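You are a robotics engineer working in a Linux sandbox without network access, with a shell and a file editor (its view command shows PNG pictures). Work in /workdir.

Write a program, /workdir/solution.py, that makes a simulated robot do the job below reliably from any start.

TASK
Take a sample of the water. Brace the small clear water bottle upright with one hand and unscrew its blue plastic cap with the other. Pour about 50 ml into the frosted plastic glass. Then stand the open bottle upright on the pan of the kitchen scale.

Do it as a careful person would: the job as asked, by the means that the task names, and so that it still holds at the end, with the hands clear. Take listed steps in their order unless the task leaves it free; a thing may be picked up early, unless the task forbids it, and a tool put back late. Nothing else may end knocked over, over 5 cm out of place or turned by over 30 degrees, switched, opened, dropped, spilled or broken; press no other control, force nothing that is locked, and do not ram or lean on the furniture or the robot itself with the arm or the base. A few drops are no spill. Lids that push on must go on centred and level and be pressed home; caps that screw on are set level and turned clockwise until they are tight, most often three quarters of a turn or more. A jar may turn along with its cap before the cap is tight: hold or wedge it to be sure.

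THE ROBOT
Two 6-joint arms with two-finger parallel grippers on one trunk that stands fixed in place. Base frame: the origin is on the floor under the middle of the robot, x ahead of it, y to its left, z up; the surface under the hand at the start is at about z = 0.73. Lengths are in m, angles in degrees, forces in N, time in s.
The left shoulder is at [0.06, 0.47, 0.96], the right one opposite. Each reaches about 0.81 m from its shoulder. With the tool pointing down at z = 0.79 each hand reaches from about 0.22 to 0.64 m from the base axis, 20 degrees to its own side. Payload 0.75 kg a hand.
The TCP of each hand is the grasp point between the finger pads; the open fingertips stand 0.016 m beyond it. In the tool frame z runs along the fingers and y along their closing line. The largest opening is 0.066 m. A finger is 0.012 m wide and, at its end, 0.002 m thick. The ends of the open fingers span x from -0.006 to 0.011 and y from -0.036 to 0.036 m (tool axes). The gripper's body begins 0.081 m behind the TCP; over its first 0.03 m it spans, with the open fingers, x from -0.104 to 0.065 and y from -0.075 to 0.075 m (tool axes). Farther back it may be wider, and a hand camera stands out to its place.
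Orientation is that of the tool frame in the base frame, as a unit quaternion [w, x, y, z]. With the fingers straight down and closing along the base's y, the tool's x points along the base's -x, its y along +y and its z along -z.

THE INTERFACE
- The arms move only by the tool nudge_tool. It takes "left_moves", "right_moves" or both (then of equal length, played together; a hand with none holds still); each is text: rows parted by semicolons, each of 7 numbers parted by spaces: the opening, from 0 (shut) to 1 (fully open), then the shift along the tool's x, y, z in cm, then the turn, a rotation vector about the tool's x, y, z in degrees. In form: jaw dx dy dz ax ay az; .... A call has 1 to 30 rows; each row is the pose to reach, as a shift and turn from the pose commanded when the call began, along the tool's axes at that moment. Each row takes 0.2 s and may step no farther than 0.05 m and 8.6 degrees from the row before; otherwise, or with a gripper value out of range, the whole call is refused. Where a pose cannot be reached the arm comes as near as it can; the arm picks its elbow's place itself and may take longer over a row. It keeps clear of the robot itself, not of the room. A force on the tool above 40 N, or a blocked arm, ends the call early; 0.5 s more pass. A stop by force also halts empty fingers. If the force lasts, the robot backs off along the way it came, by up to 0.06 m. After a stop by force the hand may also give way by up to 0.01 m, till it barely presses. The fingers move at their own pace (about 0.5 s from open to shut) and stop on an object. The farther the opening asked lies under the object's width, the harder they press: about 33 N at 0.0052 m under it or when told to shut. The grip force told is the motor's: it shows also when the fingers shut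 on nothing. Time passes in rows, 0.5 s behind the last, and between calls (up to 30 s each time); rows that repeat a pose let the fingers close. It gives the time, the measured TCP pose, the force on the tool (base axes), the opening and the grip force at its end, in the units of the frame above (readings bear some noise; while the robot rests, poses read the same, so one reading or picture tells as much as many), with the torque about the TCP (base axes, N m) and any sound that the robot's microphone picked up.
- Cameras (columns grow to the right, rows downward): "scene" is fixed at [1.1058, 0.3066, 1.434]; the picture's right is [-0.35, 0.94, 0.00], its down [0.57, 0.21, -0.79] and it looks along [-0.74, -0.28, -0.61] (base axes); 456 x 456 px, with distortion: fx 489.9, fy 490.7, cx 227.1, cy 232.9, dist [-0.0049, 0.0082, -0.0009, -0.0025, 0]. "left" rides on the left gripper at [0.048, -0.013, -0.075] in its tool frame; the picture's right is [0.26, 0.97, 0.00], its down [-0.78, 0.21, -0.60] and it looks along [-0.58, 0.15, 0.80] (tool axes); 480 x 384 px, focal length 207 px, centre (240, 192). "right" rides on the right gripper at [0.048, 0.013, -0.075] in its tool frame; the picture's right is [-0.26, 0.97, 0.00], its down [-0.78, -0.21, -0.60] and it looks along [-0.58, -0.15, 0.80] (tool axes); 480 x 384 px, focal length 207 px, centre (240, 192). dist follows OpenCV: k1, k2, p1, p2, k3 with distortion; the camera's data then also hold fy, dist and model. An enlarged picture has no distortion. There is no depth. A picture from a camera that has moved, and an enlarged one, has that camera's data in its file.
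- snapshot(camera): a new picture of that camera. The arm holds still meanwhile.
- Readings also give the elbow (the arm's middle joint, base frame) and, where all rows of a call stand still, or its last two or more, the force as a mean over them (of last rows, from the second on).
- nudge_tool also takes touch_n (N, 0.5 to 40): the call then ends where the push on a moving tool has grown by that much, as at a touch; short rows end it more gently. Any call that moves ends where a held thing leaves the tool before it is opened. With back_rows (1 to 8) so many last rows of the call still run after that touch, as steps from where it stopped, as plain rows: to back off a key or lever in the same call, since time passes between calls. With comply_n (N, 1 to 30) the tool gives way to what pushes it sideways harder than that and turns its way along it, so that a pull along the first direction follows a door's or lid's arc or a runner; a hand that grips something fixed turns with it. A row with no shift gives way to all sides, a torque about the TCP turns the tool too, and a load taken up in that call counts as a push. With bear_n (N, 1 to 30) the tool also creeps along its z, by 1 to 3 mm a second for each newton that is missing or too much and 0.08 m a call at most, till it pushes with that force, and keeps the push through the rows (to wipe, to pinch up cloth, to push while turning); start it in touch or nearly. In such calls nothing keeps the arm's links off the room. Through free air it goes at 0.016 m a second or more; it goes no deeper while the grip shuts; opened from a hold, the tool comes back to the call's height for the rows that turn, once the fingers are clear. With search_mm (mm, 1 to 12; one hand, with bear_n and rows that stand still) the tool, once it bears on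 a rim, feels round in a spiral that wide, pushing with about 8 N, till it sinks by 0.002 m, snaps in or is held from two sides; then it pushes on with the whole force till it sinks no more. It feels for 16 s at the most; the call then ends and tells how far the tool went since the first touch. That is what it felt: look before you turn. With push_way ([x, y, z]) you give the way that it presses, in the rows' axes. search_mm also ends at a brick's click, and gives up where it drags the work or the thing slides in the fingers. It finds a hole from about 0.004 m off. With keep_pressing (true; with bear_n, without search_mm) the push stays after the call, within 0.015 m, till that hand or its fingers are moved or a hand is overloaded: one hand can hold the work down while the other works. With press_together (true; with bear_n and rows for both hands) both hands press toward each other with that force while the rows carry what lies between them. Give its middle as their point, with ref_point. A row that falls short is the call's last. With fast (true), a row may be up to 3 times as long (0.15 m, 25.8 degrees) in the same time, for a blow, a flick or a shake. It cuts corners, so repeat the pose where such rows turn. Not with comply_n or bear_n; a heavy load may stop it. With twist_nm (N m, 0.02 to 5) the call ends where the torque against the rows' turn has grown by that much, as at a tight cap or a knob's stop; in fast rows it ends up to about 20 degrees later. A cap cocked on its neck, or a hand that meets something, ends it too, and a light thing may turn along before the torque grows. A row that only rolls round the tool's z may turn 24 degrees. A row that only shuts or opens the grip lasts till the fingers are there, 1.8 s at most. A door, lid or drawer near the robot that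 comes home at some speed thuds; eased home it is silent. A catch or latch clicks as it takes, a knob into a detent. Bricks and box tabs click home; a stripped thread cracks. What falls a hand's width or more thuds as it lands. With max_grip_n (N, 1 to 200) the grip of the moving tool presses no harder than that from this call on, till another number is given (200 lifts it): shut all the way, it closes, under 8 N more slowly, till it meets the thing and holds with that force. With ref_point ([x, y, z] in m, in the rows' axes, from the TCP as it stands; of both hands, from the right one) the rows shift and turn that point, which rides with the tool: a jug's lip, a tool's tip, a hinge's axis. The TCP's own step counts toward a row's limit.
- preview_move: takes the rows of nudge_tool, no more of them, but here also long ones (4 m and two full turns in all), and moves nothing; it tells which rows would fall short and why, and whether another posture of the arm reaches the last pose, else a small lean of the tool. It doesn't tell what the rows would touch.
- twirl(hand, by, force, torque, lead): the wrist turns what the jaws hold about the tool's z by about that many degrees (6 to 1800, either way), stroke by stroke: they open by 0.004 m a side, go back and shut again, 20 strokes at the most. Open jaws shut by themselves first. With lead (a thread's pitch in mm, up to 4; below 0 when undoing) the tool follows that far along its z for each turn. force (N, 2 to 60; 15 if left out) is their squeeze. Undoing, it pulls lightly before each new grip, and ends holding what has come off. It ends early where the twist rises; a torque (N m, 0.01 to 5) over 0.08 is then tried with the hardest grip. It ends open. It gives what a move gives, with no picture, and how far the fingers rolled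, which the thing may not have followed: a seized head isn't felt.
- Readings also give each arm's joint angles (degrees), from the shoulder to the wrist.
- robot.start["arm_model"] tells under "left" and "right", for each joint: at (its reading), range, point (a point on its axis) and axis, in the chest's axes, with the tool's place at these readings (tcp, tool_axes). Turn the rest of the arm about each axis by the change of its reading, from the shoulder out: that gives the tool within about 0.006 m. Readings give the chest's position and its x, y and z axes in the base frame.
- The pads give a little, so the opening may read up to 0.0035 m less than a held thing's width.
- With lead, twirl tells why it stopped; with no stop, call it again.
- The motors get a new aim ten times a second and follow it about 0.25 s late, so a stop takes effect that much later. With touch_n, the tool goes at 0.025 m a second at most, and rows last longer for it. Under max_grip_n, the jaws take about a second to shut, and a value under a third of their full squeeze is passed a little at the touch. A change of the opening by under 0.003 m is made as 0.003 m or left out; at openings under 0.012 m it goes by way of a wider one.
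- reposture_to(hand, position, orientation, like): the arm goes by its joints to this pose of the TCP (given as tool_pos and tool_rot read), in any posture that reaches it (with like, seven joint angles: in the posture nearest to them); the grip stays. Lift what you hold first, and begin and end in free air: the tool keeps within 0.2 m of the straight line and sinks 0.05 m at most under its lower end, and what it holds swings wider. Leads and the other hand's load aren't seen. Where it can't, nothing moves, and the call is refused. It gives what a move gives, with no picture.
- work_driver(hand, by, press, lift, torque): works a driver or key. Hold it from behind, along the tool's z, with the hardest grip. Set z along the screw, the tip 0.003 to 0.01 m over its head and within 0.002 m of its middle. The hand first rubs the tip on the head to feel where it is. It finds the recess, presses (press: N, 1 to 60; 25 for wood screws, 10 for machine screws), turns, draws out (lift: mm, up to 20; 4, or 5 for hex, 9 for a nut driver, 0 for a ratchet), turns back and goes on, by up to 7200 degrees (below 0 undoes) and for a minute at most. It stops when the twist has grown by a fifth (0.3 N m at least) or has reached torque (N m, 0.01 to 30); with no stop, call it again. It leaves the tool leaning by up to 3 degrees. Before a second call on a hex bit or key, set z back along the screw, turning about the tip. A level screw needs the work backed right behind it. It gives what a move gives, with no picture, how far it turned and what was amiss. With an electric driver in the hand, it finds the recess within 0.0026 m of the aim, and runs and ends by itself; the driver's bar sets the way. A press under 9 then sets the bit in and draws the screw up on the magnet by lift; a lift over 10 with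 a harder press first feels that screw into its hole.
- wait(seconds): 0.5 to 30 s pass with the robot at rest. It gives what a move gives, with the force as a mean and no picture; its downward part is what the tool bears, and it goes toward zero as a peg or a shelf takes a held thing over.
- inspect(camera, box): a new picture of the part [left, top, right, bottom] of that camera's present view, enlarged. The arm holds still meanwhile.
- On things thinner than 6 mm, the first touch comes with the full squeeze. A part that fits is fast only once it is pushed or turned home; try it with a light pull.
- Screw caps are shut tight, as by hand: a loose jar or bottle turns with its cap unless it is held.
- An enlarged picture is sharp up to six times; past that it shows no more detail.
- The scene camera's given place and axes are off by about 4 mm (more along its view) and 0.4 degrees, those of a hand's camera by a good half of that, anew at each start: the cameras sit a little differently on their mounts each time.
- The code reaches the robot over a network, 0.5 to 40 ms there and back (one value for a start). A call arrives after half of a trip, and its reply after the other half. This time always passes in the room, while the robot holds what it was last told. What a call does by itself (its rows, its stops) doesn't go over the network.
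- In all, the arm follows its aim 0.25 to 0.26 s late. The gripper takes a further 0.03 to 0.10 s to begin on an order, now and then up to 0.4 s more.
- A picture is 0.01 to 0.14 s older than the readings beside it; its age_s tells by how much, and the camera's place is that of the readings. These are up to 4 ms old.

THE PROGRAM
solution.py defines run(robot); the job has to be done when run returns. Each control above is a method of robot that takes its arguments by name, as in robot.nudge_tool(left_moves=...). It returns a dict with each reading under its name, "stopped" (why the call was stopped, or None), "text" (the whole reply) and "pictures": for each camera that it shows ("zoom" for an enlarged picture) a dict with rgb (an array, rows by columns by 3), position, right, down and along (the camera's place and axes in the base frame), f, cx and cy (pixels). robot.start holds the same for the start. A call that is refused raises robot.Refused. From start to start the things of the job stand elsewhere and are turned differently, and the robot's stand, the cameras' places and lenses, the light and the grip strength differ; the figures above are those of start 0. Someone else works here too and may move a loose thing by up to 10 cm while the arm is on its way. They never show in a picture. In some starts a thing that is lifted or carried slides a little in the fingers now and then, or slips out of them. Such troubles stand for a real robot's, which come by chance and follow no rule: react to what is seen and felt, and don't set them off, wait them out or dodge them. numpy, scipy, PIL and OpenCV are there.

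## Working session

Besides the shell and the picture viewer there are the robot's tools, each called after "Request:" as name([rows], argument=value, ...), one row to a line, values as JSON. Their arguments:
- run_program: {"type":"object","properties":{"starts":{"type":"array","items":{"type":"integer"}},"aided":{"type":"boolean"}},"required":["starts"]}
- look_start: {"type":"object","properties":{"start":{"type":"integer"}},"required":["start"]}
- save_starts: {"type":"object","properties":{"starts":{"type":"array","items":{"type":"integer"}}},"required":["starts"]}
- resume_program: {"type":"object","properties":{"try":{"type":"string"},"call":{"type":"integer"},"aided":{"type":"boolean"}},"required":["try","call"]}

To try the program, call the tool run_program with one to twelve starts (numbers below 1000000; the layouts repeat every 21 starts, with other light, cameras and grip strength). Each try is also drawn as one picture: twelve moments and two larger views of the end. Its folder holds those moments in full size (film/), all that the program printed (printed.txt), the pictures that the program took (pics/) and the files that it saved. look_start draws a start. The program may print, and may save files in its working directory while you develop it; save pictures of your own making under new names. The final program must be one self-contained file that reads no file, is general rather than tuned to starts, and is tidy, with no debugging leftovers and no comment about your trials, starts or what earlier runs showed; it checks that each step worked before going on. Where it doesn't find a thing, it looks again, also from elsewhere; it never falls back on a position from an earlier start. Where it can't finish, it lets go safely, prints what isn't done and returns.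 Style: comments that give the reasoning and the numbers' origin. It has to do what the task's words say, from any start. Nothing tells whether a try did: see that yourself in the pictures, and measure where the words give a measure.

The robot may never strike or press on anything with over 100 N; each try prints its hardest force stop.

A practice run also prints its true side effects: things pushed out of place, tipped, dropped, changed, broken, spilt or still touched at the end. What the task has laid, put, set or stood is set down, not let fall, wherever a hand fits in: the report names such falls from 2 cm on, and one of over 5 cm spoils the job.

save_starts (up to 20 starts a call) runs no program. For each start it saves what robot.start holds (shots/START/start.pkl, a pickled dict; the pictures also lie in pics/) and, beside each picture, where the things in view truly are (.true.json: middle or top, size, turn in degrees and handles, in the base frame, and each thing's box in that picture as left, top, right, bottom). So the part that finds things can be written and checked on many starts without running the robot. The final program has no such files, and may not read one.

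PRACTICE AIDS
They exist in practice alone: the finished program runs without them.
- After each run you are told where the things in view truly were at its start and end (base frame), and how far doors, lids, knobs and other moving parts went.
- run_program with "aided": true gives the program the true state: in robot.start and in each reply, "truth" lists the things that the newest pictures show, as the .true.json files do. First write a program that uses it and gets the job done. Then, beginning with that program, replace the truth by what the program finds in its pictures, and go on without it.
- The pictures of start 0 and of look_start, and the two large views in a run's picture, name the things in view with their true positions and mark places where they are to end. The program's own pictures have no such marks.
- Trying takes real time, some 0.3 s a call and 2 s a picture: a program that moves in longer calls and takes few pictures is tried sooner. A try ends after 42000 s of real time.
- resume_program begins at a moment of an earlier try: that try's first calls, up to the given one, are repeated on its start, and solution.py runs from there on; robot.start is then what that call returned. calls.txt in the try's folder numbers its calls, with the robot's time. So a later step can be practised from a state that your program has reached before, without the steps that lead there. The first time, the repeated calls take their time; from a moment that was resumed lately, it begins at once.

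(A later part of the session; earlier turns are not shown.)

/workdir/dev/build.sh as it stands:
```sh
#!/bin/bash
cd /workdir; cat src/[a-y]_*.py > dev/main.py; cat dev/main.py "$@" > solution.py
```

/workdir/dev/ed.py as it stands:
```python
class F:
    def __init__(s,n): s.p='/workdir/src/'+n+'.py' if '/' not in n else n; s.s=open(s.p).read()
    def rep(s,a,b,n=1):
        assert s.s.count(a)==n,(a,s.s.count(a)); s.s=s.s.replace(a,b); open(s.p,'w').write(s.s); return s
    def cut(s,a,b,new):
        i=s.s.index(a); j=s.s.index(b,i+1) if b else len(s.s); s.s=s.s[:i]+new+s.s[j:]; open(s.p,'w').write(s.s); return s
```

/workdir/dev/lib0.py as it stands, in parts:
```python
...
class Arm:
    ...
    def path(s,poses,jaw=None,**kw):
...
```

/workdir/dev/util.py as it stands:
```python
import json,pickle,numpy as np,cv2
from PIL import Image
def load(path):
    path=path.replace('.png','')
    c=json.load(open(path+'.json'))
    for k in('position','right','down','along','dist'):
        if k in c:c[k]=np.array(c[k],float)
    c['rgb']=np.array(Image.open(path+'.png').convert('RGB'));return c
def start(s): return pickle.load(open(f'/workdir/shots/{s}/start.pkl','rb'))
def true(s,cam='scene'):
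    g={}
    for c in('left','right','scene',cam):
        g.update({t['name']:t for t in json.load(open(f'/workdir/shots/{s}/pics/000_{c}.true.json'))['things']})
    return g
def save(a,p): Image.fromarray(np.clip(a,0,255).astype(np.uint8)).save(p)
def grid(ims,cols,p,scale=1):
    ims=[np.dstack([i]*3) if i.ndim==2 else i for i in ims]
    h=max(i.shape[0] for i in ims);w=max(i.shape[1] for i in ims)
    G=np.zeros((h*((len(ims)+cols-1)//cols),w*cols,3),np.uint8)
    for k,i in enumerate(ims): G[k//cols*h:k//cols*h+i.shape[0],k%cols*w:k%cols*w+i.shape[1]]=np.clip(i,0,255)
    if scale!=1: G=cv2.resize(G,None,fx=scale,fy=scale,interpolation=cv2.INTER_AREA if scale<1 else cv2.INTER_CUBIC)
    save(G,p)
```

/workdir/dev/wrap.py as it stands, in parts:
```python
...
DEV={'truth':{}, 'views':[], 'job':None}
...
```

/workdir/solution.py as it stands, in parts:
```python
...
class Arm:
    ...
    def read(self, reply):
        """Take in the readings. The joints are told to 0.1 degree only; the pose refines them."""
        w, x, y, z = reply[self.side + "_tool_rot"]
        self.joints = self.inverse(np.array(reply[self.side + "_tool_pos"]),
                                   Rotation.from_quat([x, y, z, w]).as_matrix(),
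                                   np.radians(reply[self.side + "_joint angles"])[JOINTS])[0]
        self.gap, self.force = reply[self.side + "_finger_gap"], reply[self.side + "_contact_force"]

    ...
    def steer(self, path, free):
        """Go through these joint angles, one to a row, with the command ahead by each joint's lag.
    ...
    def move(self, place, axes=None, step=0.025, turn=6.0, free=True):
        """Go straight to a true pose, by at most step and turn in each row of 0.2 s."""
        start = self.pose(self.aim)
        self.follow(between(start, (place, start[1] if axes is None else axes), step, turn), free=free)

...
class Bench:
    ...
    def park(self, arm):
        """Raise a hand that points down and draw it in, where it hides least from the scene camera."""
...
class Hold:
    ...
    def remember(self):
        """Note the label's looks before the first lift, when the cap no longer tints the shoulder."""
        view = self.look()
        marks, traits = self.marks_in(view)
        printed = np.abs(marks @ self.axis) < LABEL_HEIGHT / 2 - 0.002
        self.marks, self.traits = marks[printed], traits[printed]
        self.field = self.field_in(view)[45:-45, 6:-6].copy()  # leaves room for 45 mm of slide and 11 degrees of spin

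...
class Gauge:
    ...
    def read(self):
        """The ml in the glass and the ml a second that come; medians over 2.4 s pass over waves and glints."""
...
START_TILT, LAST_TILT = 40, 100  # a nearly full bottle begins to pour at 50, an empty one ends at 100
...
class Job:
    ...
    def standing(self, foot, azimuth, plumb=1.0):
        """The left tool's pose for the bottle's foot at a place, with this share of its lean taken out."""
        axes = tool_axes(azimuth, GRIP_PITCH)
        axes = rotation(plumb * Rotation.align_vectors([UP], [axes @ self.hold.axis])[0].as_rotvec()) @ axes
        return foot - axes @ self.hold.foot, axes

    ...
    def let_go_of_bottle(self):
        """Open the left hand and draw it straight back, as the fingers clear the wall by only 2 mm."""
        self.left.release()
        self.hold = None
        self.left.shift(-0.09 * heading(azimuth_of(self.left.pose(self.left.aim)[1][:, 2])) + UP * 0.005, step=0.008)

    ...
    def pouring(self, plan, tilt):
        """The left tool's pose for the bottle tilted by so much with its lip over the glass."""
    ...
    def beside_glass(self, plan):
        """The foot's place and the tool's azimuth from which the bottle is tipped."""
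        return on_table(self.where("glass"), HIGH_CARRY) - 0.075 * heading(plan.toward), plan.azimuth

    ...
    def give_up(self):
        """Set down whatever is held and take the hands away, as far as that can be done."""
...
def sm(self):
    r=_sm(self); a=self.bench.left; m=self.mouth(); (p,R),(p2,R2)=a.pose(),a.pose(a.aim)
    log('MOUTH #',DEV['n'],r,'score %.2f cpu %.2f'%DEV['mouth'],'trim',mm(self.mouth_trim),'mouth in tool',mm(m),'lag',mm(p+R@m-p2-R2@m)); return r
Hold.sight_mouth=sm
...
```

```bash
cd /workdir; sed -i "s/%DEV\['mouth'\]/%DEV.pop('mouth',(-1,0))/" dev/wrap.py; grep -c "DEV.pop('mouth'" dev/wrap.py; grep -E "HELD|>> |RAISE|LABEL|plan_pour" runs/036_start43/log.txt | cut -c1-220 | head -30; dev/build.sh dev/wrap.py dev/resume.py
```

```text
1
#None t=0.1 >> pour
#None t=0.1 >> lift
HELD # 1 gap 0.0 marks 423 band 22.0 SLIPPED used [60.  0.  0.] change None true-believed in tool [39.  -1.5 46. ] tilt 1 believed 0.5
#1 t=0.3 >> put_back
HELD # 2 gap 0.0 marks 423 band 22.0 SLIPPED used [60.  0.  0.] change None true-believed in tool [38.  -4.6 45.7] tilt 1 believed 0.5
#5 t=248.0 >> take_anew
LABEL 8 0.05 [  6.9 -25.9   1.2] 1.75
#8 t=252.6 >> close_on_bottle [ 0.3969 -0.1162  0.73  ] -70.11095639923957
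LABEL 13 0.025 [ 3.2 -2.3  0.7] 1.7
LABEL 16 0.025 [ 3.  -7.5  1.8] 1.7
HELD # 24 gap 0.0502 marks 418 band 0 firm used [0. 0. 0.] change None true-believed in tool [-0.1 -3.6  0.8] tilt 0 believed 0.0
HELD # 28 gap 0.0502 marks 418 band 1.0 firm used [ 0. -0. -2.] change [ 0. -0.] [-1.9  0.1] true-believed in tool [-0.5 -3.5  0.5] tilt 1 believed 1.9
HELD # 30 gap 0.0502 marks 418 band 0.0 firm used [-0.  0. -2.] change [-0.2  0. ] [-2.1  0.1] true-believed in tool [ 0.5 -3.   0.4] tilt 0 believed 0.6
#31 t=275.5 >> plan_pour
#31 t=276.7 << plan_pour (Plan(toward=np.float64(-81.37924196672543), azimuth=np.float64(-3.379241966725438), floor=0.033), array([ 0.9239,  0.8059,  0.7247, -0.058 ,  1.0574, -2.7748])) bottle [0.388, -0.103, 0.926] -14
HELD # 38 gap 0.0496 marks 418 band 1.0 firm used [ 1. -2. -4.] change [ 1.5 -1.8] [-3.7 -3.1] true-believed in tool [ 1.  -0.6 -4.2] tilt 2 believed 2.4
HELD # 41 gap 0.0498 marks 418 band 1.0 firm used [ 1. -2. -4.] change [ 1.4 -1.8] [-3.8 -3. ] true-believed in tool [ 2.7 -0.4 -3.7] tilt 40 believed 39.2
```

Request:
resume_program(try="031_start43", call=185, aided=true)

```text
start 43: the program ran to its end; ended at 361 s after 190 calls; force stops 0; side effects: none; picture: runs/037_start43/film.png
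truly, at the start (base frame, m): still water bottle middle [0.576, -0.134, 0.826], turned -165.0 degrees; frosted plastic glass middle [0.492, 0.242, 0.763], turned -125.0 degrees; kitchen scale pan top [0.66, 0.118, 0.748], turned 0.0 degrees; steel nail middle [0.353, -0.707, 0.835], turned -97.0 degrees; steel nail middle [0.345, -0.753, 0.835], turned -97.0 degrees; steel nail middle [0.358, -0.663, 0.835], turned -97.0 degrees; steel nail middle [0.341, -0.8, 0.835], turned -97.0 degrees; steel nail middle [0.335, -0.847, 0.835], turned -97.0 degrees; polystyrene foam block middle [0.35, -0.752, 0.776], turned -97.0 degrees; tape lock slider middle [0.519, -0.697, 0.747], slid to 0.0 (shut 0.0, open 0.007); plastic spoon middle [0.317, -0.446, 0.785], turned -149.0 degrees; tape measure middle [0.551, -0.678, 0.747], turned -143.0 degrees; large plastic mug middle [0.301, -0.439, 0.773], turned 120.0 degrees; bottle cap middle [0.576, -0.134, 0.918], turned -165.0 degrees; wrist strap middle [0.593, -0.75, 0.736]; yellow tape marker middle [0.559, -0.872, 0.73], turned -101.0 degrees
truly, at the end (base frame, m): still water bottle middle [0.665, 0.121, 0.844], turned -81.0 degrees; frosted plastic glass middle [0.492, 0.242, 0.763], turned -125.0 degrees; kitchen scale pan top [0.66, 0.118, 0.748], turned 0.0 degrees; steel nail middle [0.345, -0.753, 0.835], turned -97.0 degrees; steel nail middle [0.353, -0.707, 0.835], turned -97.0 degrees; steel nail middle [0.358, -0.663, 0.835], turned -97.0 degrees; kitchen scale middle [0.66, 0.1, 0.739], turned 0.0 degrees; polystyrene foam block middle [0.35, -0.752, 0.776], turned -97.0 degrees; wooden cube middle [0.605, 0.345, 0.75], turned -78.0 degrees; kitchen scale tare button middle [0.715, 0.014, 0.749],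 slid to -0.0 (shut 0.0, open 0.002); wooden cube middle [0.73, 0.262, 0.75], turned -82.0 degrees; wooden cube middle [0.635, 0.405, 0.75], turned -63.0 degrees; wooden cube middle [0.535, 0.46, 0.75], turned -49.0 degrees; plastic spoon middle [0.317, -0.446, 0.785], turned -149.0 degrees; large plastic mug middle [0.301, -0.439, 0.773], turned 120.0 degrees; funnel middle [0.9, 0.15, 0.792], turned -70.0 degrees
truly, parts that move: tape lock slider slides from 0 (shut) to 7 (open) mm: 0 at the start, 0 to 0 on the way, 0 at the end; kitchen scale tare button slides from 0 (shut) to 2 (open) mm: -0 at the start, -0 to -0 on the way, -0 at the end; measuring tape hook slides from 0 (shut) to 45 (open) mm: -0 at the start, -0 to -0 on the way, -0 at the end
taking the bottle anew: the bottle has slipped
poured 51 ml
done
```

```bash
cd /workdir; for d in runs/037_* runs/034_* runs/033_*; do echo $d $(grep MOUTH $d/log.txt | awk '{printf "%s ", $6}'); done; dev/build.sh; awk 'length>120 {print FILENAME": "FNR": "length}' src/*.py; python -m pyflakes dev/main.py 2>&1 | head; grep -n "return self\.\(bench\.\)\?park\|return self.remember\|return self.let_go\|return self.left.move\|return job.give\|return self.steer" src/*.py
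```

```text
runs/037_start43 0.39 0.55 0.61 0.74 0.67 0.71 0.77 0.78 0.72 0.71 0.72 0.70 0.64 0.56 0.55 0.52 0.48 0.39 0.46 0.43 0.47 0.42 0.37 0.39 0.37 0.36
runs/034_start17 0.56 0.62 0.62 0.64 0.67 0.69 0.65 0.66 0.64 0.67 0.66 0.61 0.61 0.59 0.57 0.58 0.44 0.46 0.46 0.44 0.47 0.47 0.47 0.42 0.36 0.33
runs/034_start40 0.66 0.66 0.62 0.63 0.64 0.62 0.63 0.63 0.67 0.62 0.63 0.65 0.65 0.67 0.64 0.59 0.54 0.52 0.43 0.44 0.46 0.50 0.47 0.39 0.35 0.38 0.32 0.32 0.38 0.36
runs/034_start43 0.54 0.58 0.64 0.70 0.72 0.67 0.69 0.68 0.65 0.59 0.59 0.41 0.49 0.54 0.75 0.69 0.74 0.70 0.68 0.67 0.71 0.72 0.68 0.62 0.57 0.53 0.52 0.48 0.47 0.50 0.47 0.43 0.41 0.45 0.44 0.43
runs/034_start7 0.53 0.52 0.58 0.58 0.62 0.61 0.62 0.65 0.63 0.69 0.67 0.66 0.64 0.62 0.59 0.54 0.52 0.46 0.46 0.45 0.46 0.37 0.36 0.41 0.43
runs/033_start14 0.61 0.55 0.57 0.58 0.61 0.64 0.67 0.64 0.64 0.69 0.64 0.63 0.58 0.64 0.66 0.49 0.52 0.42 0.44 0.45 0.46 0.45 0.47 0.40 0.41 0.40
runs/033_start2 0.65 0.60 0.64 0.60 0.41 0.69 0.69 0.69 0.65 0.71 0.64 0.68 0.60 0.58 0.54 0.50 0.62 0.52 0.37 0.43 0.51 0.50 0.42 0.41 0.39 0.32 0.28
runs/033_start33 0.61 0.65 0.61 0.59 0.67 0.68 0.71 0.71 0.76 0.73 0.66 0.60 0.61 0.60 0.54 0.57 0.52 0.46 0.42 0.38 0.41 0.45 0.36 0.36 0.35 0.36 0.37
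runs/033_start40 0.57 0.61 0.65 0.70 0.62 0.63 0.68 0.64 0.69 0.66 0.66 0.68 0.64 0.65 0.68 0.58 0.58 0.56 0.49 0.44 0.46 0.45 0.42 0.40 0.39 0.36 0.30 0.33
runs/033_start49 0.59 0.58 0.61 0.63 0.67 0.66 0.70 0.73 0.73 0.65 0.62 0.56 0.57 0.54 0.53 0.53 0.47 0.44 0.38 0.36 0.40 0.41 0.41 0.36 0.34 0.33 0.31
runs/033_start53 0.52 0.61 0.62 0.66 0.70 0.62 0.67 0.63 0.62 0.64 0.62 0.67 0.61 0.52 0.50 0.44 0.39 0.39 0.40 0.42 0.42 0.40 0.41 0.38 0.39
src/g_job.py: 427: 123
python3.13: No module named pyflakes
src/c_arm.py:122:                return self.steer(path, free)
src/c_arm.py:125:        return self.steer(path, free)
src/e_bench.py:173:                return self.park(arm)
src/f_water.py:88:            return self.remember()
src/g_job.py:260:            return self.bench.park(arm)
src/g_job.py:292:                return self.left.move(*self.standing(foot, azimuth, plumb), step=step, turn=4, free=free)
src/g_job.py:364:            return self.let_go_of_bottle()
src/g_job.py:580:            return job.give_up()
```

```bash
cd /workdir; cat runs/0[2-3]*/printed.txt 2>/dev/null | sed 's/[0-9.-]\+/N/g' | sort | uniq -c | sort -rn | head -30 | cut -c1-170; echo; for d in runs/0[2-3]*; do [ -f $d/log.txt ] && sed -n '/>> lay_cap_down/,/<< lay_cap_down/p' $d/log.txt | grep -E "r\.(sink)" | grep -o "gap [0-9.]*"; done | sort | uniq -c
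```

```text
     45 poured N ml
     45 done
     30 taking the bottle anew: the bottle has slipped
      8 trying again: the left arm cannot reach [N N N]
      8 trying again: the bottle has slipped
      8 taking the bottle anew: the left arm stopped: stopped in row N (left hand): the force on the tool passed its limit at N N (the readings are from after the stop); 
      6 trying again: the left arm stopped: stopped in row N (left hand): the force on the tool passed its limit at N N (the readings are from after the stop); the comman
      4 taking the bottle anew: the left arm stopped: it fell short
      3 trying again: the right arm stopped: stopped in row N (right hand): the force on the tool passed its limit at N N (the readings are from after the stop); the comm
      3    stop on the way back
      2 trying again: the glass has moved
      2 stairs STOP row N zN rN FN sagN/N | STOP row N (zN rN FN sagN/N | STOP row N (zN rN FN sagN/N
      2 slow ok zN rN FN sagN/N | STOP row N (zN rN FN sagN/N | ok zN rN FN sagN/N
      2 giving up: the hands cannot pour and watch where the glass standsN Not done: pouring the sample, standing the bottle on the scale
      2 giving up: the bottle keeps slippingN Not done: pouring the sample, standing the bottle on the scale
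      1 vfast ok zN rN FN sagN/N | STOP row N (zN rN FN sagN/N | STOP row N (zN rN FN sagN/N
      1 trying again: the right arm stopped: stopped in row N (right hand): the held thing left the tool; the commanded pose is now the measured one
      1 taking the bottle anew: the left arm stopped: stopped in row N (left hand): the held thing left the tool; the commanded pose is now the measured one
      1 giving up: the left arm stopped: stopped in row N (left hand): the force on the tool passed its limit at N N (the readings are from after the stop); the commanded
      1 giving up: the left arm cannot reach [N N N]N Not done: pouring the sample, standing the bottle on the scale
      1 giving up: the bottle does not stand where it left the handN Not done: pouring the sample, standing the bottle on the scale
      1 fast ok zN rN FN sagN/N | STOP row N (zN rN FN sagN/N | ok zN rN FN sagN/N
      1 fast ok zN rN FN sagN/N | STOP row N (zN rN FN sagN/N | STOP row N (zN rN FN sagN/N
      1 dict_keys(['stopped', 'text', 'time_s', 'left_tool_pos', 'left_tool_rot', 'left_contact_force', 'left_torque', 'left_finger_gap', 'left_finger_force', 'left_joint
      1 dict_keys(['stopped', 'text', 'time_s', 'left_tool_pos', 'left_tool_rot', 'left_contact_force', 'left_torque', 'left_finger_gap', 'left_finger_force', 'left_joint
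      1 a hand could not be cleared: the left arm cannot reach [N N N]
      1 Traceback (most recent call last):
      1 KeyError: 'mouth'
      1   File "solutionNpy", line N, in tip_on
      1   File "solutionNpy", line N, in sm

      1 gap 0.0278
      1 gap 0.028
      2 gap 0.0288
      1 gap 0.0289
     10 gap 0.029
      6 gap 0.0291
      6 gap 0.0292
      3 gap 0.0293
      9 gap 0.0294
      2 gap 0.0295
      1 gap 0.0296
      2 gap 0.0297
```

```bash
cd /workdir; python - <<'E'
import sys; sys.path.insert(0,'dev')
from ed import F
f=F('g_job')
f.rep('''        poses = [self.standing(*self.beside_glass(plan))] + [self.pouring(plan, tilt) for tilt in (START_TILT, 60, 80, 90)]
''','''        poses = [self.standing(*self.beside_glass(plan))]
        poses += [self.pouring(plan, tilt) for tilt in (START_TILT, 60, 80, 90)]
''')
f.rep('''            return self.bench.park(arm)
''','''            self.bench.park(arm)
            return
''')
f.rep('''                return self.left.move(*self.standing(foot, azimuth, plumb), step=step, turn=4, free=free)
''','''                self.left.move(*self.standing(foot, azimuth, plumb), step=step, turn=4, free=free)
                return
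''')
f.rep('''            return self.let_go_of_bottle()
''','''            self.let_go_of_bottle()
            return
''')
f.rep('''            return job.give_up()
''','''            job.give_up()
            return
''')
f.rep('''                choices += [(min(view, 0.045) + min(apart, 0.06) - toll, place, axes, roll)] * int(apart > 0.035)
''','''                if apart > 0.035:
                    choices.append((min(view, 0.045) + min(apart, 0.06) - toll, place, axes, roll))
''')
f=F('f_water')
f.rep('''            return self.remember()
''','''            self.remember()
            return
''')
f=F('e_bench')
f.rep('''                return self.park(arm)
''','''                self.park(arm)
                return
''')
f=F('c_arm')
f.rep('''                return self.steer(path, free)
''','''                self.steer(path, free)
                return
''')
f.rep('''        return self.steer(path, free)
''','''        self.steer(path, free)
''')
E
dev/build.sh dev/wrap.py; python -c "import ast;ast.parse(open('solution.py').read())"; cat > dev/rest.py <<'E'
import sys,cv2,numpy as np; sys.path.insert(0,'dev')
from util import grid
ims=[]
for d in sys.argv[1:]:
    im=cv2.imread(d+'/rest.png')
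    im=np.zeros((480,480,3),np.uint8) if im is None else cv2.resize(im,(480,480))[...,::-1].copy()
    p=[l.strip() for l in open(d+'/printed.txt') if l.startswith('poured')]
    cv2.putText(im,d[14:]+' '+(p[-1] if p else '-'),(5,25),0,.8,(255,255,0),2); ims.append(im)
grid(ims,6,'/tmp/m.png',.66)
E
```

```text
(no output)
```

Request:
run_program(starts=[100,101,102,103,104,105,106,107,108,109,110,111])

```text
start 100: the program ran to its end; ended at 207 s after 269 calls; force stops 0; side effects: none; picture: runs/038_start100/film.png
truly, at the start (base frame, m): still water bottle middle [0.356, -0.112, 0.826], turned -3.0 degrees; frosted plastic glass middle [0.365, 0.202, 0.763], turned -58.0 degrees; kitchen scale pan top [0.61, 0.118, 0.748], turned 0.0 degrees; bottle cap middle [0.356, -0.112, 0.918], turned -3.0 degrees; plastic spoon middle [0.267, -0.446, 0.785], turned -149.0 degrees; large plastic mug middle [0.251, -0.439, 0.773], turned 120.0 degrees; kitchen scale middle [0.61, 0.1, 0.739], turned 0.0 degrees; wooden cube middle [0.555, 0.345, 0.75], turned -78.0 degrees
truly, at the end (base frame, m): still water bottle middle [0.61, 0.116, 0.844], turned 37.0 degrees; frosted plastic glass middle [0.365, 0.202, 0.763], turned -58.0 degrees; kitchen scale pan top [0.61, 0.118, 0.748], turned 0.0 degrees; plastic spoon middle [0.267, -0.446, 0.785], turned -149.0 degrees; large plastic mug middle [0.251, -0.439, 0.773], turned 120.0 degrees; kitchen scale middle [0.61, 0.1, 0.739], turned 0.0 degrees; wooden cube middle [0.555, 0.345, 0.75], turned -78.0 degrees; steel nail middle [0.308, -0.663, 0.835], turned -97.0 degrees; wooden cube middle [0.68, 0.262, 0.75], turned -82.0 degrees; wooden cube middle [0.585, 0.405, 0.75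], turned -63.0 degrees; kitchen scale tare button middle [0.665, 0.014, 0.749], slid to -0.0 (shut 0.0, open 0.002); bottle cap middle [0.477, -0.272, 0.738], turned 132.0 degrees; wooden cube middle [0.485, 0.46, 0.75], turned -49.0 degrees; wooden cube middle [0.69, 0.452, 0.75], turned -112.0 degrees; tape measure middle [0.501, -0.678, 0.747], turned -143.0 degrees; tape lock slider middle [0.469, -0.697, 0.747], slid to 0.0 (shut 0.0, open 0.007)
truly, parts that move: tape lock slider slides from 0 (shut) to 7 (open) mm: 0 at the start, 0 to 0 on the way, 0 at the end; kitchen scale tare button slides from 0 (shut) to 2 (open) mm: -0 at the start, -0 to -0 on the way, -0 at the end; measuring tape hook slides from 0 (shut) to 45 (open) mm: -0 at the start, -0 to -0 on the way, -0 at the end
poured 50 ml
done

start 101: the program ran to its end; ended at 212 s after 272 calls; force stops 0; side effects: none; picture: runs/038_start101/film.png
truly, at the start (base frame, m): still water bottle middle [0.339, -0.116, 0.826], turned 38.0 degrees; frosted plastic glass middle [0.455, 0.156, 0.763], turned 36.0 degrees; kitchen scale pan top [0.61, 0.068, 0.748], turned 0.0 degrees; bottle cap middle [0.339, -0.116, 0.918], turned 38.0 degrees; plastic spoon middle [0.267, -0.496, 0.785], turned -149.0 degrees; large plastic mug middle [0.251, -0.49, 0.773], turned 120.0 degrees; kitchen scale tare button middle [0.665, -0.036, 0.749], slid to -0.0 (shut 0.0, open 0.002)
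truly, at the end (base frame, m): still water bottle middle [0.604, 0.071, 0.844], turned 68.0 degrees; frosted plastic glass middle [0.455, 0.156, 0.763], turned 36.0 degrees; kitchen scale pan top [0.61, 0.068, 0.748], turned 0.0 degrees; plastic spoon middle [0.267, -0.496, 0.785], turned -149.0 degrees; wooden cube middle [0.555, 0.295, 0.75], turned -78.0 degrees; large plastic mug middle [0.251, -0.49, 0.773], turned 120.0 degrees; kitchen scale middle [0.61, 0.05, 0.739], turned 0.0 degrees; wooden cube middle [0.485, 0.41, 0.75], turned -49.0 degrees; kitchen scale tare button middle [0.665, -0.036, 0.749], slid to -0.0 (shut 0.0, open 0.002); bottle cap middle [0.496, -0.253, 0.738], turned 171.0 degrees; steel nail middle [0.303, -0.758, 0.835], turned -97.0 degrees; funnel middle [0.85, 0.1, 0.792], turned -70.0 degrees; sorting tray middle [0.83, 0.31, 0.745], turned -87.0 degrees
truly, parts that move: kitchen scale tare button slides from 0 (shut) to 2 (open) mm: -0 at the start, -0 to -0 on the way, -0 at the end; measuring tape hook slides from 0 (shut) to 45 (open) mm: -0 at the start, -0 to -0 on the way, -0 at the end
poured 51 ml
done

start 102: the program ran to its end; ended at 208 s after 274 calls; force stops 0; side effects: none; picture: runs/038_start102/film.png
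truly, at the start (base frame, m): still water bottle middle [0.317, -0.115, 0.826], turned 33.0 degrees; frosted plastic glass middle [0.395, 0.131, 0.763], turned 151.0 degrees; kitchen scale pan top [0.61, 0.068, 0.748], turned 0.0 degrees; bottle cap middle [0.317, -0.115, 0.918], turned 33.0 degrees; kitchen scale middle [0.61, 0.05, 0.739], turned 0.0 degrees; wooden cube middle [0.555, 0.295, 0.75], turned -78.0 degrees; wooden cube middle [0.485, 0.41, 0.75], turned -49.0 degrees
truly, at the end (base frame, m): still water bottle middle [0.607, 0.067, 0.844], turned 65.0 degrees; frosted plastic glass middle [0.395, 0.131, 0.763], turned 151.0 degrees; kitchen scale pan top [0.61, 0.068, 0.748], turned 0.0 degrees; plastic spoon middle [0.267, -0.496, 0.785], turned -149.0 degrees; large plastic mug middle [0.251, -0.489, 0.773], turned 120.0 degrees; kitchen scale middle [0.61, 0.05, 0.739], turned 0.0 degrees; wooden cube middle [0.68, 0.212, 0.75], turned -82.0 degrees; bottle cap middle [0.347, -0.314, 0.738], turned 170.0 degrees; steel nail middle [0.308, -0.713, 0.835], turned -97.0 degrees; kitchen scale tare button middle [0.665, -0.036, 0.749], slid to -0.0 (shut 0.0, open 0.002); funnel middle [0.85, 0.1, 0.792], turned -70.0 degrees
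truly, parts that move: measuring tape hook slides from 0 (shut) to 45 (open) mm: -0 at the start, -0 to -0 on the way, -0 at the end; kitchen scale tare button slides from 0 (shut) to 2 (open) mm: -0 at the start, -0 to -0 on the way, -0 at the end
poured 51 ml
done

start 103: the program ran to its end; ended at 245 s after 308 calls; force stops 0; side effects: none; picture: runs/038_start103/film.png
truly, at the start (base frame, m): still water bottle middle [0.546, -0.194, 0.826], turned 61.0 degrees; frosted plastic glass middle [0.452, -0.067, 0.763], turned 159.0 degrees; kitchen scale pan top [0.61, 0.068, 0.748], turned 0.0 degrees; bottle cap middle [0.546, -0.194, 0.918], turned 61.0 degrees; plastic spoon middle [0.267, -0.496, 0.785], turned -149.0 degrees; kitchen scale middle [0.61, 0.05, 0.739], turned 0.0 degrees; wooden cube middle [0.555, 0.295, 0.75], turned -78.0 degrees; large plastic mug middle [0.251, -0.489, 0.773], turned 120.0 degrees; wooden cube middle [0.485, 0.41, 0.75], turned -49.0 degrees; kitchen scale tare button middle [0.665, -0.036, 0.749], slid to -0.0 (shut 0.0, open 0.002); wooden cube middle [0.585, 0.355, 0.75], turned -63.0 degrees; wooden cube middle [0.68, 0.212, 0.75], turned -82.0 degrees
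truly, at the end (base frame, m): still water bottle middle [0.612, 0.071, 0.844], turned 122.0 degrees; frosted plastic glass middle [0.452, -0.067, 0.763], turned 160.0 degrees; kitchen scale pan top [0.61, 0.068, 0.748], turned 0.0 degrees; plastic spoon middle [0.267, -0.496, 0.785], turned -149.0 degrees; large plastic mug middle [0.251, -0.489, 0.773], turned 120.0 degrees; kitchen scale middle [0.61, 0.05, 0.739], turned 0.0 degrees; wooden cube middle [0.555, 0.295, 0.75], turned -78.0 degrees; wooden cube middle [0.68, 0.212, 0.75], turned -82.0 degrees; bottle cap middle [0.425, -0.312, 0.738], turned -144.0 degrees; wooden cube middle [0.585, 0.355, 0.75], turned -63.0 degrees; steel nail middle [0.308, -0.713, 0.835], turned -97.0 degrees; kitchen scale tare button middle [0.665, -0.036, 0.749], slid to -0.0 (shut 0.0, open 0.002); wooden cube middle [0.485, 0.41, 0.75], turned -49.0 degrees; funnel middle [0.85, 0.1, 0.792], turned -70.0 degrees
truly, parts that move: kitchen scale tare button slides from 0 (shut) to 2 (open) mm: -0 at the start, -0 to -0 on the way, -0 at the end; measuring tape hook slides from 0 (shut) to 45 (open) mm: -0 at the start, -0 to -0 on the way, -0 at the end
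poured 50 ml
done

start 104: the program ran to its end; ended at 257 s after 332 calls; force stops 0; side effects: none; picture: runs/038_start104/film.png
truly, at the start (base frame, m): still water bottle middle [0.458, -0.02, 0.826], turned -60.0 degrees; frosted plastic glass middle [0.462, 0.113, 0.763], turned -155.0 degrees; kitchen scale pan top [0.66, 0.118, 0.748], turned 0.0 degrees; bottle cap middle [0.458, -0.02, 0.918], turned -60.0 degrees; wooden cube middle [0.605, 0.345, 0.75], turned -78.0 degrees; wooden cube middle [0.535, 0.46, 0.75], turned -49.0 degrees; wooden cube middle [0.635, 0.405, 0.75], turned -63.0 degrees; kitchen scale middle [0.66, 0.1, 0.739], turned 0.0 degrees; wooden cube middle [0.73, 0.262, 0.75], turned -82.0 degrees
truly, at the end (base frame, m): still water bottle middle [0.661, 0.114, 0.844], turned -20.0 degrees; frosted plastic glass middle [0.462, 0.113, 0.763], turned -155.0 degrees; kitchen scale pan top [0.66, 0.118, 0.748], turned 0.0 degrees; plastic spoon middle [0.317, -0.446, 0.785], turned -149.0 degrees; large plastic mug middle [0.301, -0.439, 0.773], turned 120.0 degrees; kitchen scale middle [0.66, 0.1, 0.739], turned 0.0 degrees; wooden cube middle [0.605, 0.345, 0.75], turned -78.0 degrees; steel nail middle [0.358, -0.663, 0.835], turned -97.0 degrees; wooden cube middle [0.73, 0.262, 0.75], turned -82.0 degrees; steel nail middle [0.353, -0.707, 0.835], turned -97.0 degrees; kitchen scale tare button middle [0.715, 0.014, 0.749], slid to -0.0 (shut 0.0, open 0.002); wooden cube middle [0.635, 0.405, 0.75], turned -63.0 degrees; bottle cap middle [0.468, -0.269, 0.738], turned 79.0 degrees; wooden cube middle [0.535, 0.46, 0.75], turned -49.0 degrees; funnel middle [0.9, 0.15, 0.792], turned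 -70.0 degrees; polystyrene foam block middle [0.35, -0.752, 0.776], turned -97.0 degrees
truly, parts that move: tape lock slider slides from 0 (shut) to 7 (open) mm: 0 at the start, 0 to 0 on the way, 0 at the end; kitchen scale tare button slides from 0 (shut) to 2 (open) mm: -0 at the start, -0 to -0 on the way, -0 at the end; measuring tape hook slides from 0 (shut) to 45 (open) mm: -0 at the start, -0 to -0 on the way, -0 at the end
poured 52 ml
done

start 105: the program ran to its end; ended at 273 s after 294 calls; force stops 0; side effects: none; picture: runs/038_start105/film.png
truly, at the start (base frame, m): still water bottle middle [0.479, -0.165, 0.826], turned -103.0 degrees; frosted plastic glass middle [0.501, 0.269, 0.763], turned -34.0 degrees; kitchen scale pan top [0.66, 0.118, 0.748], turned 0.0 degrees; bottle cap middle [0.479, -0.165, 0.918], turned -103.0 degrees
truly, at the end (base frame, m): still water bottle middle [0.658, 0.116, 0.844], turned -45.0 degrees; frosted plastic glass middle [0.501, 0.269, 0.763], turned -34.0 degrees; kitchen scale pan top [0.66, 0.118, 0.748], turned 0.0 degrees; plastic spoon middle [0.317, -0.446, 0.785], turned -149.0 degrees; large plastic mug middle [0.301, -0.44, 0.773], turned 120.0 degrees; kitchen scale middle [0.66, 0.1, 0.739], turned 0.0 degrees; steel nail middle [0.357, -0.664, 0.835], turned -97.0 degrees; wooden cube middle [0.605, 0.345, 0.75], turned -78.0 degrees; wooden cube middle [0.73, 0.262, 0.75], turned -82.0 degrees; bottle cap middle [0.472, -0.292, 0.738], turned 49.0 degrees; steel nail middle [0.353, -0.708, 0.835], turned -97.0 degrees; kitchen scale tare button middle [0.715, 0.014, 0.749], slid to -0.0 (shut 0.0, open 0.002); wooden cube middle [0.635, 0.405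, 0.75], turned -63.0 degrees; polystyrene foam block middle [0.349, -0.752, 0.776], turned -97.0 degrees; funnel middle [0.9, 0.15, 0.792], turned -70.0 degrees; tape lock slider middle [0.519, -0.698, 0.747], slid to 0.0 (shut 0.0, open 0.007)
truly, parts that move: tape lock slider slides from 0 (shut) to 7 (open) mm: 0 at the start, 0 to 0 on the way, 0 at the end; kitchen scale tare button slides from 0 (shut) to 2 (open) mm: -0 at the start, -0 to -0 on the way, -0 at the end; measuring tape hook slides from 0 (shut) to 45 (open) mm: -0 at the start, -0 to -0 on the way, -0 at the end
poured 53 ml
done

start 106: the program ran to its end; ended at 283 s after 312 calls; force stops 0; side effects: none; picture: runs/038_start106/film.png
truly, at the start (base frame, m): still water bottle middle [0.576, -0.134, 0.826], turned -165.0 degrees; frosted plastic glass middle [0.492, 0.242, 0.763], turned -125.0 degrees; kitchen scale pan top [0.66, 0.118, 0.748], turned 0.0 degrees; steel nail middle [0.353, -0.707, 0.835], turned -97.0 degrees; steel nail middle [0.345, -0.753, 0.835], turned -97.0 degrees; steel nail middle [0.358, -0.663, 0.835], turned -97.0 degrees; steel nail middle [0.341, -0.8, 0.835], turned -97.0 degrees; steel nail middle [0.335, -0.847, 0.835], turned -97.0 degrees; polystyrene foam block middle [0.35, -0.752, 0.776], turned -97.0 degrees; measuring tape hook middle [0.511, -0.669, 0.747], slid to -0.0 (shut 0.0, open 0.045); tape lock slider middle [0.519, -0.697, 0.747], slid to 0.0 (shut 0.0, open 0.007); tape measure middle [0.551, -0.678, 0.747], turned -143.0 degrees; bottle cap middle [0.576, -0.134, 0.918], turned -165.0 degrees; plastic spoon middle [0.317, -0.446, 0.785], turned -149.0 degrees; large plastic mug middle [0.301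, -0.439, 0.773], turned 120.0 degrees; wrist strap middle [0.593, -0.75, 0.736]
truly, at the end (base frame, m): still water bottle middle [0.658, 0.12, 0.844], turned -91.0 degrees; frosted plastic glass middle [0.492, 0.242, 0.763], turned -125.0 degrees; kitchen scale pan top [0.66, 0.118, 0.748], turned 0.0 degrees; plastic spoon middle [0.317, -0.446, 0.785], turned -149.0 degrees; large plastic mug middle [0.301, -0.439, 0.773], turned 120.0 degrees; kitchen scale middle [0.66, 0.1, 0.739], turned 0.0 degrees; steel nail middle [0.358, -0.663, 0.835], turned -97.0 degrees; wooden cube middle [0.605, 0.345, 0.75], turned -78.0 degrees; kitchen scale tare button middle [0.715, 0.014, 0.749], slid to -0.0 (shut 0.0, open 0.002); wooden cube middle [0.73, 0.262, 0.75], turned -82.0 degrees; steel nail middle [0.353, -0.707, 0.835], turned -97.0 degrees; bottle cap middle [0.493, -0.291, 0.738], turned -7.0 degrees; wooden cube middle [0.635, 0.405, 0.75], turned -63.0 degrees; wooden cube middle [0.535, 0.46, 0.75], turned -49.0 degrees; polystyrene foam block middle [0.35, -0.752, 0.776], turned -97.0 degrees; tape lock slider middle [0.519, -0.697, 0.747], slid to 0.0 (shut 0.0, open 0.007)
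truly, parts that move: measuring tape hook slides from 0 (shut) to 45 (open) mm: -0 at the start, -0 to -0 on the way, -0 at the end; tape lock slider slides from 0 (shut) to 7 (open) mm: 0 at the start, 0 to 0 on the way, 0 at the end; kitchen scale tare button slides from 0 (shut) to 2 (open) mm: -0 at the start, -0 to -0 on the way, -0 at the end
taking the bottle anew: the bottle has slipped
poured 52 ml
done

start 107: the program ran to its end; ended at 249 s after 308 calls; force stops 0; side effects: none; picture: runs/038_start107/film.png
truly, at the start (base frame, m): still water bottle middle [0.403, 0.024, 0.826], turned 120.0 degrees; frosted plastic glass middle [0.393, 0.204, 0.763], turned 175.0 degrees; kitchen scale pan top [0.61, 0.118, 0.748], turned 0.0 degrees; bottle cap middle [0.403, 0.024, 0.918], turned 120.0 degrees; wooden cube middle [0.555, 0.345, 0.75], turned -78.0 degrees; wooden cube middle [0.485, 0.46, 0.75], turned -49.0 degrees; kitchen scale middle [0.61, 0.1, 0.739], turned 0.0 degrees; wooden cube middle [0.585, 0.405, 0.75], turned -63.0 degrees; kitchen scale tare button middle [0.665, 0.014, 0.749], slid to -0.0 (shut 0.0, open 0.002); wooden cube middle [0.68, 0.262, 0.75], turned -82.0 degrees
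truly, at the end (base frame, m): still water bottle middle [0.609, 0.115, 0.844], turned 145.0 degrees; frosted plastic glass middle [0.393, 0.204, 0.763], turned 175.0 degrees; kitchen scale pan top [0.61, 0.118, 0.748], turned 0.0 degrees; plastic spoon middle [0.267, -0.446, 0.785], turned -149.0 degrees; large plastic mug middle [0.251, -0.44, 0.773], turned 120.0 degrees; wooden cube middle [0.555, 0.345, 0.75], turned -78.0 degrees; kitchen scale middle [0.61, 0.1, 0.739], turned 0.0 degrees; wooden cube middle [0.68, 0.262, 0.75], turned -82.0 degrees; steel nail middle [0.307, -0.664, 0.835], turned -97.0 degrees; wooden cube middle [0.585, 0.405, 0.75], turned -63.0 degrees; steel nail middle [0.303, -0.708, 0.835], turned -97.0 degrees; kitchen scale tare button middle [0.665, 0.014, 0.749], slid to -0.0 (shut 0.0, open 0.002); bottle cap middle [0.473, -0.27, 0.738], turned -106.0 degrees; wooden cube middle [0.485, 0.46, 0.75], turned -49.0 degrees; wooden cube middle [0.69, 0.452, 0.75], turned -112.0 degrees; funnel middle [0.85, 0.15, 0.792], turned -70.0 degrees
truly, parts that move: kitchen scale tare button slides from 0 (shut) to 2 (open) mm: -0 at the start, -0 to -0 on the way, -0 at the end; measuring tape hook slides from 0 (shut) to 45 (open) mm: -0 at the start, -0 to -0 on the way, -0 at the end
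poured 49 ml
done

start 108: the program ran to its end; ended at 348 s after 391 calls; force stops 0; side effects: none; picture: runs/038_start108/film.png
truly, at the start (base frame, m): still water bottle middle [0.563, -0.117, 0.826], turned 83.0 degrees; frosted plastic glass middle [0.376, 0.169, 0.763], turned -99.0 degrees; kitchen scale pan top [0.61, 0.118, 0.748], turned 0.0 degrees; bottle cap middle [0.563, -0.117, 0.918], turned 83.0 degrees; plastic spoon middle [0.267, -0.446, 0.785], turned -149.0 degrees; large plastic mug middle [0.251, -0.439, 0.773], turned 120.0 degrees
truly, at the end (base frame, m): still water bottle middle [0.607, 0.121, 0.844], turned 127.0 degrees; frosted plastic glass middle [0.376, 0.169, 0.763], turned -99.0 degrees; kitchen scale pan top [0.61, 0.118, 0.748], turned 0.0 degrees; plastic spoon middle [0.267, -0.446, 0.785], turned -149.0 degrees; large plastic mug middle [0.251, -0.439, 0.773], turned 120.0 degrees; kitchen scale middle [0.61, 0.1, 0.739], turned 0.0 degrees; wooden cube middle [0.555, 0.345, 0.75], turned -78.0 degrees; steel nail middle [0.308, -0.663, 0.835], turned -97.0 degrees; wooden cube middle [0.68, 0.262, 0.75], turned -82.0 degrees; wooden cube middle [0.585, 0.405, 0.75], turned -63.0 degrees; kitchen scale tare button middle [0.665, 0.014, 0.749], slid to -0.0 (shut 0.0, open 0.002); bottle cap middle [0.487, -0.253, 0.738], turned -126.0 degrees; wooden cube middle [0.485, 0.46, 0.75], turned -49.0 degrees; wooden cube middle [0.69, 0.452, 0.75], turned -112.0 degrees; tape measure middle [0.501, -0.678, 0.747], turned -143.0 degrees; tape lock slider middle [0.469, -0.697, 0.747], slid to 0.0 (shut 0.0, open 0.007)
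truly, parts that move: tape lock slider slides from 0 (shut) to 7 (open) mm: 0 at the start, 0 to 0 on the way, 0 at the end; kitchen scale tare button slides from 0 (shut) to 2 (open) mm: -0 at the start, -0 to -0 on the way, -0 at the end; measuring tape hook slides from 0 (shut) to 45 (open) mm: -0 at the start, -0 to -0 on the way, -0 at the end
taking the bottle anew: the bottle has slipped
taking the bottle anew: the bottle has slipped
taking the bottle anew: the bottle has slipped
poured 56 ml
done

start 109: the program ran to its end; ended at 241 s after 307 calls; force stops 0; side effects: none; picture: runs/038_start109/film.png
truly, at the start (base frame, m): still water bottle middle [0.422, -0.141, 0.826], turned -63.0 degrees; frosted plastic glass middle [0.452, 0.172, 0.763], turned 83.0 degrees; kitchen scale pan top [0.61, 0.068, 0.748], turned 0.0 degrees; bottle cap middle [0.422, -0.141, 0.918], turned -63.0 degrees; wooden cube middle [0.555, 0.295, 0.75], turned -78.0 degrees; wooden cube middle [0.485, 0.41, 0.75], turned -49.0 degrees; kitchen scale middle [0.61, 0.05, 0.739], turned 0.0 degrees; plastic spoon middle [0.267, -0.496, 0.785], turned -149.0 degrees; wooden cube middle [0.585, 0.355, 0.75], turned -63.0 degrees
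truly, at the end (base frame, m): still water bottle middle [0.598, 0.065, 0.844], turned -22.0 degrees; frosted plastic glass middle [0.452, 0.172, 0.763], turned 83.0 degrees; kitchen scale pan top [0.61, 0.068, 0.748], turned 0.0 degrees; plastic spoon middle [0.267, -0.496, 0.785], turned -149.0 degrees; kitchen scale middle [0.61, 0.05, 0.739], turned 0.0 degrees; large plastic mug middle [0.251, -0.49, 0.773], turned 120.0 degrees; kitchen scale tare button middle [0.665, -0.036, 0.749], slid to -0.0 (shut 0.0, open 0.002); bottle cap middle [0.451, -0.294, 0.738], turned 77.0 degrees; wooden cube middle [0.555, 0.295, 0.75], turned -78.0 degrees; wooden cube middle [0.68, 0.212, 0.75], turned -82.0 degrees; wooden cube middle [0.585, 0.355, 0.75], turned -63.0 degrees; wooden cube middle [0.485, 0.41, 0.75], turned -49.0 degrees
truly, parts that move: kitchen scale tare button slides from 0 (shut) to 2 (open) mm: -0 at the start, -0 to -0 on the way, -0 at the end; measuring tape hook slides from 0 (shut) to 45 (open) mm: -0 at the start, -0 to -0 on the way, -0 at the end
poured 52 ml
done

start 110: the program ran to its end; ended at 327 s after 367 calls; force stops 0; side effects: none; picture: runs/038_start110/film.png
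truly, at the start (base frame, m): still water bottle middle [0.523, -0.162, 0.826], turned -37.0 degrees; frosted plastic glass middle [0.394, 0.16, 0.763], turned 140.0 degrees; kitchen scale pan top [0.66, 0.118, 0.748], turned 0.0 degrees; bottle cap middle [0.523, -0.162, 0.918], turned -37.0 degrees; plastic spoon middle [0.317, -0.446, 0.785], turned -149.0 degrees; large plastic mug middle [0.301, -0.439, 0.773], turned 120.0 degrees; kitchen scale middle [0.66, 0.1, 0.739], turned 0.0 degrees
truly, at the end (base frame, m): still water bottle middle [0.662, 0.117, 0.844], turned 20.0 degrees; frosted plastic glass middle [0.394, 0.16, 0.763], turned 140.0 degrees; kitchen scale pan top [0.66, 0.118, 0.748], turned 0.0 degrees; plastic spoon middle [0.317, -0.446, 0.785], turned -149.0 degrees; large plastic mug middle [0.301, -0.439, 0.773], turned 120.0 degrees; kitchen scale middle [0.66, 0.1, 0.739], turned 0.0 degrees; steel nail middle [0.358, -0.663, 0.835], turned -97.0 degrees; wooden cube middle [0.605, 0.345, 0.75], turned -78.0 degrees; wooden cube middle [0.73, 0.262, 0.75], turned -82.0 degrees; steel nail middle [0.353, -0.707, 0.835], turned -97.0 degrees; bottle cap middle [0.469, -0.295, 0.738], turned 116.0 degrees; kitchen scale tare button middle [0.715, 0.014, 0.749], slid to -0.0 (shut 0.0, open 0.002); steel nail middle [0.345, -0.753, 0.835], turned -97.0 degrees; wooden cube middle [0.535, 0.46, 0.75], turned -49.0 degrees; polystyrene foam block middle [0.35, -0.752, 0.776], turned -97.0 degrees; funnel middle [0.9, 0.15, 0.792], turned -70.0 degrees
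truly, parts that move: kitchen scale tare button slides from 0 (shut) to 2 (open) mm: -0 at the start, -0 to -0 on the way, -0 at the end; measuring tape hook slides from 0 (shut) to 45 (open) mm: -0 at the start, -0 to -0 on the way, -0 at the end
trying again: the right arm stopped: stopped in row 1 (right hand): the held thing left the tool; the commanded pose is now the measured one
taking the bottle anew: the bottle has slipped
poured 52 ml
done

start 111: the program ran to its end; ended at 248 s after 300 calls; force stops 0; side effects: none; picture: runs/038_start111/film.png
truly, at the start (base frame, m): still water bottle middle [0.515, -0.133, 0.826], turned 177.0 degrees; frosted plastic glass middle [0.387, 0.165, 0.763], turned -132.0 degrees; kitchen scale pan top [0.61, 0.118, 0.748], turned 0.0 degrees; bottle cap middle [0.515, -0.133, 0.918], turned 177.0 degrees; plastic spoon middle [0.267, -0.446, 0.785], turned -149.0 degrees; large plastic mug middle [0.251, -0.44, 0.773], turned 120.0 degrees; kitchen scale middle [0.61, 0.1, 0.739], turned 0.0 degrees; wooden cube middle [0.555, 0.345, 0.75], turned -78.0 degrees; wooden cube middle [0.485, 0.46, 0.75], turned -49.0 degrees
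truly, at the end (base frame, m): still water bottle middle [0.61, 0.117, 0.844], turned -134.0 degrees; frosted plastic glass middle [0.387, 0.165, 0.763], turned -132.0 degrees; kitchen scale pan top [0.61, 0.118, 0.748], turned 0.0 degrees; plastic spoon middle [0.267, -0.446, 0.785], turned -149.0 degrees; large plastic mug middle [0.251, -0.44, 0.773], turned 120.0 degrees; kitchen scale middle [0.61, 0.1, 0.739], turned 0.0 degrees; wooden cube middle [0.555, 0.345, 0.75], turned -78.0 degrees; steel nail middle [0.307, -0.664, 0.835], turned -97.0 degrees; bottle cap middle [0.387, -0.314, 0.738], turned -31.0 degrees; wooden cube middle [0.68, 0.262, 0.75], turned -82.0 degrees; steel nail middle [0.303, -0.708, 0.835], turned -97.0 degrees; wooden cube middle [0.585, 0.405, 0.75], turned -63.0 degrees; kitchen scale tare button middle [0.665, 0.014, 0.749], slid to -0.0 (shut 0.0, open 0.002); wooden cube middle [0.485, 0.46, 0.75], turned -49.0 degrees; tape measure middle [0.501, -0.679, 0.747], turned -143.0 degrees; wooden cube middle [0.69, 0.452, 0.75], turned -112.0 degrees
truly, parts that move: tape lock slider slides from 0 (shut) to 7 (open) mm: 0 at the start, 0 to 0 on the way, 0 at the end; measuring tape hook slides from 0 (shut) to 45 (open) mm: -0 at the start, -0 to -0 on the way, -0 at the end; kitchen scale tare button slides from 0 (shut) to 2 (open) mm: -0 at the start, -0 to -0 on the way, -0 at the end
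poured 51 ml
done
```

```bash
cd /workdir && ls runs | tail -15 && python dev/rest.py runs/038_* ; ls -la /tmp/m.png; cat dev/rest.py; wc -l src/*.py solution.py
```

```text
035_start43
036_start43
037_start43
038_start100
038_start101
038_start102
038_start103
038_start104
038_start105
038_start106
038_start107
038_start108
038_start109
038_start110
038_start111
-rw-r--r-- 1 agent agent 1450678 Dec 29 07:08 /tmp/m.png
import sys,cv2,numpy as np; sys.path.insert(0,'dev')
from util import grid
ims=[]
for d in sys.argv[1:]:
    im=cv2.imread(d+'/rest.png')
    im=np.zeros((480,480,3),np.uint8) if im is None else cv2.resize(im,(480,480))[...,::-1].copy()
    p=[l.strip() for l in open(d+'/printed.txt') if l.startswith('poured')]
    cv2.putText(im,d[14:]+' '+(p[-1] if p else '-'),(5,25),0,.8,(255,255,0),2); ims.append(im)
grid(ims,6,'/tmp/m.png',.66)
    89 src/a_head.py
   297 src/b_see.py
   231 src/c_arm.py
   144 src/d_cal.py
   227 src/e_bench.py
   207 src/f_water.py
   587 src/g_job.py
  1891 solution.py
  3673 total
```

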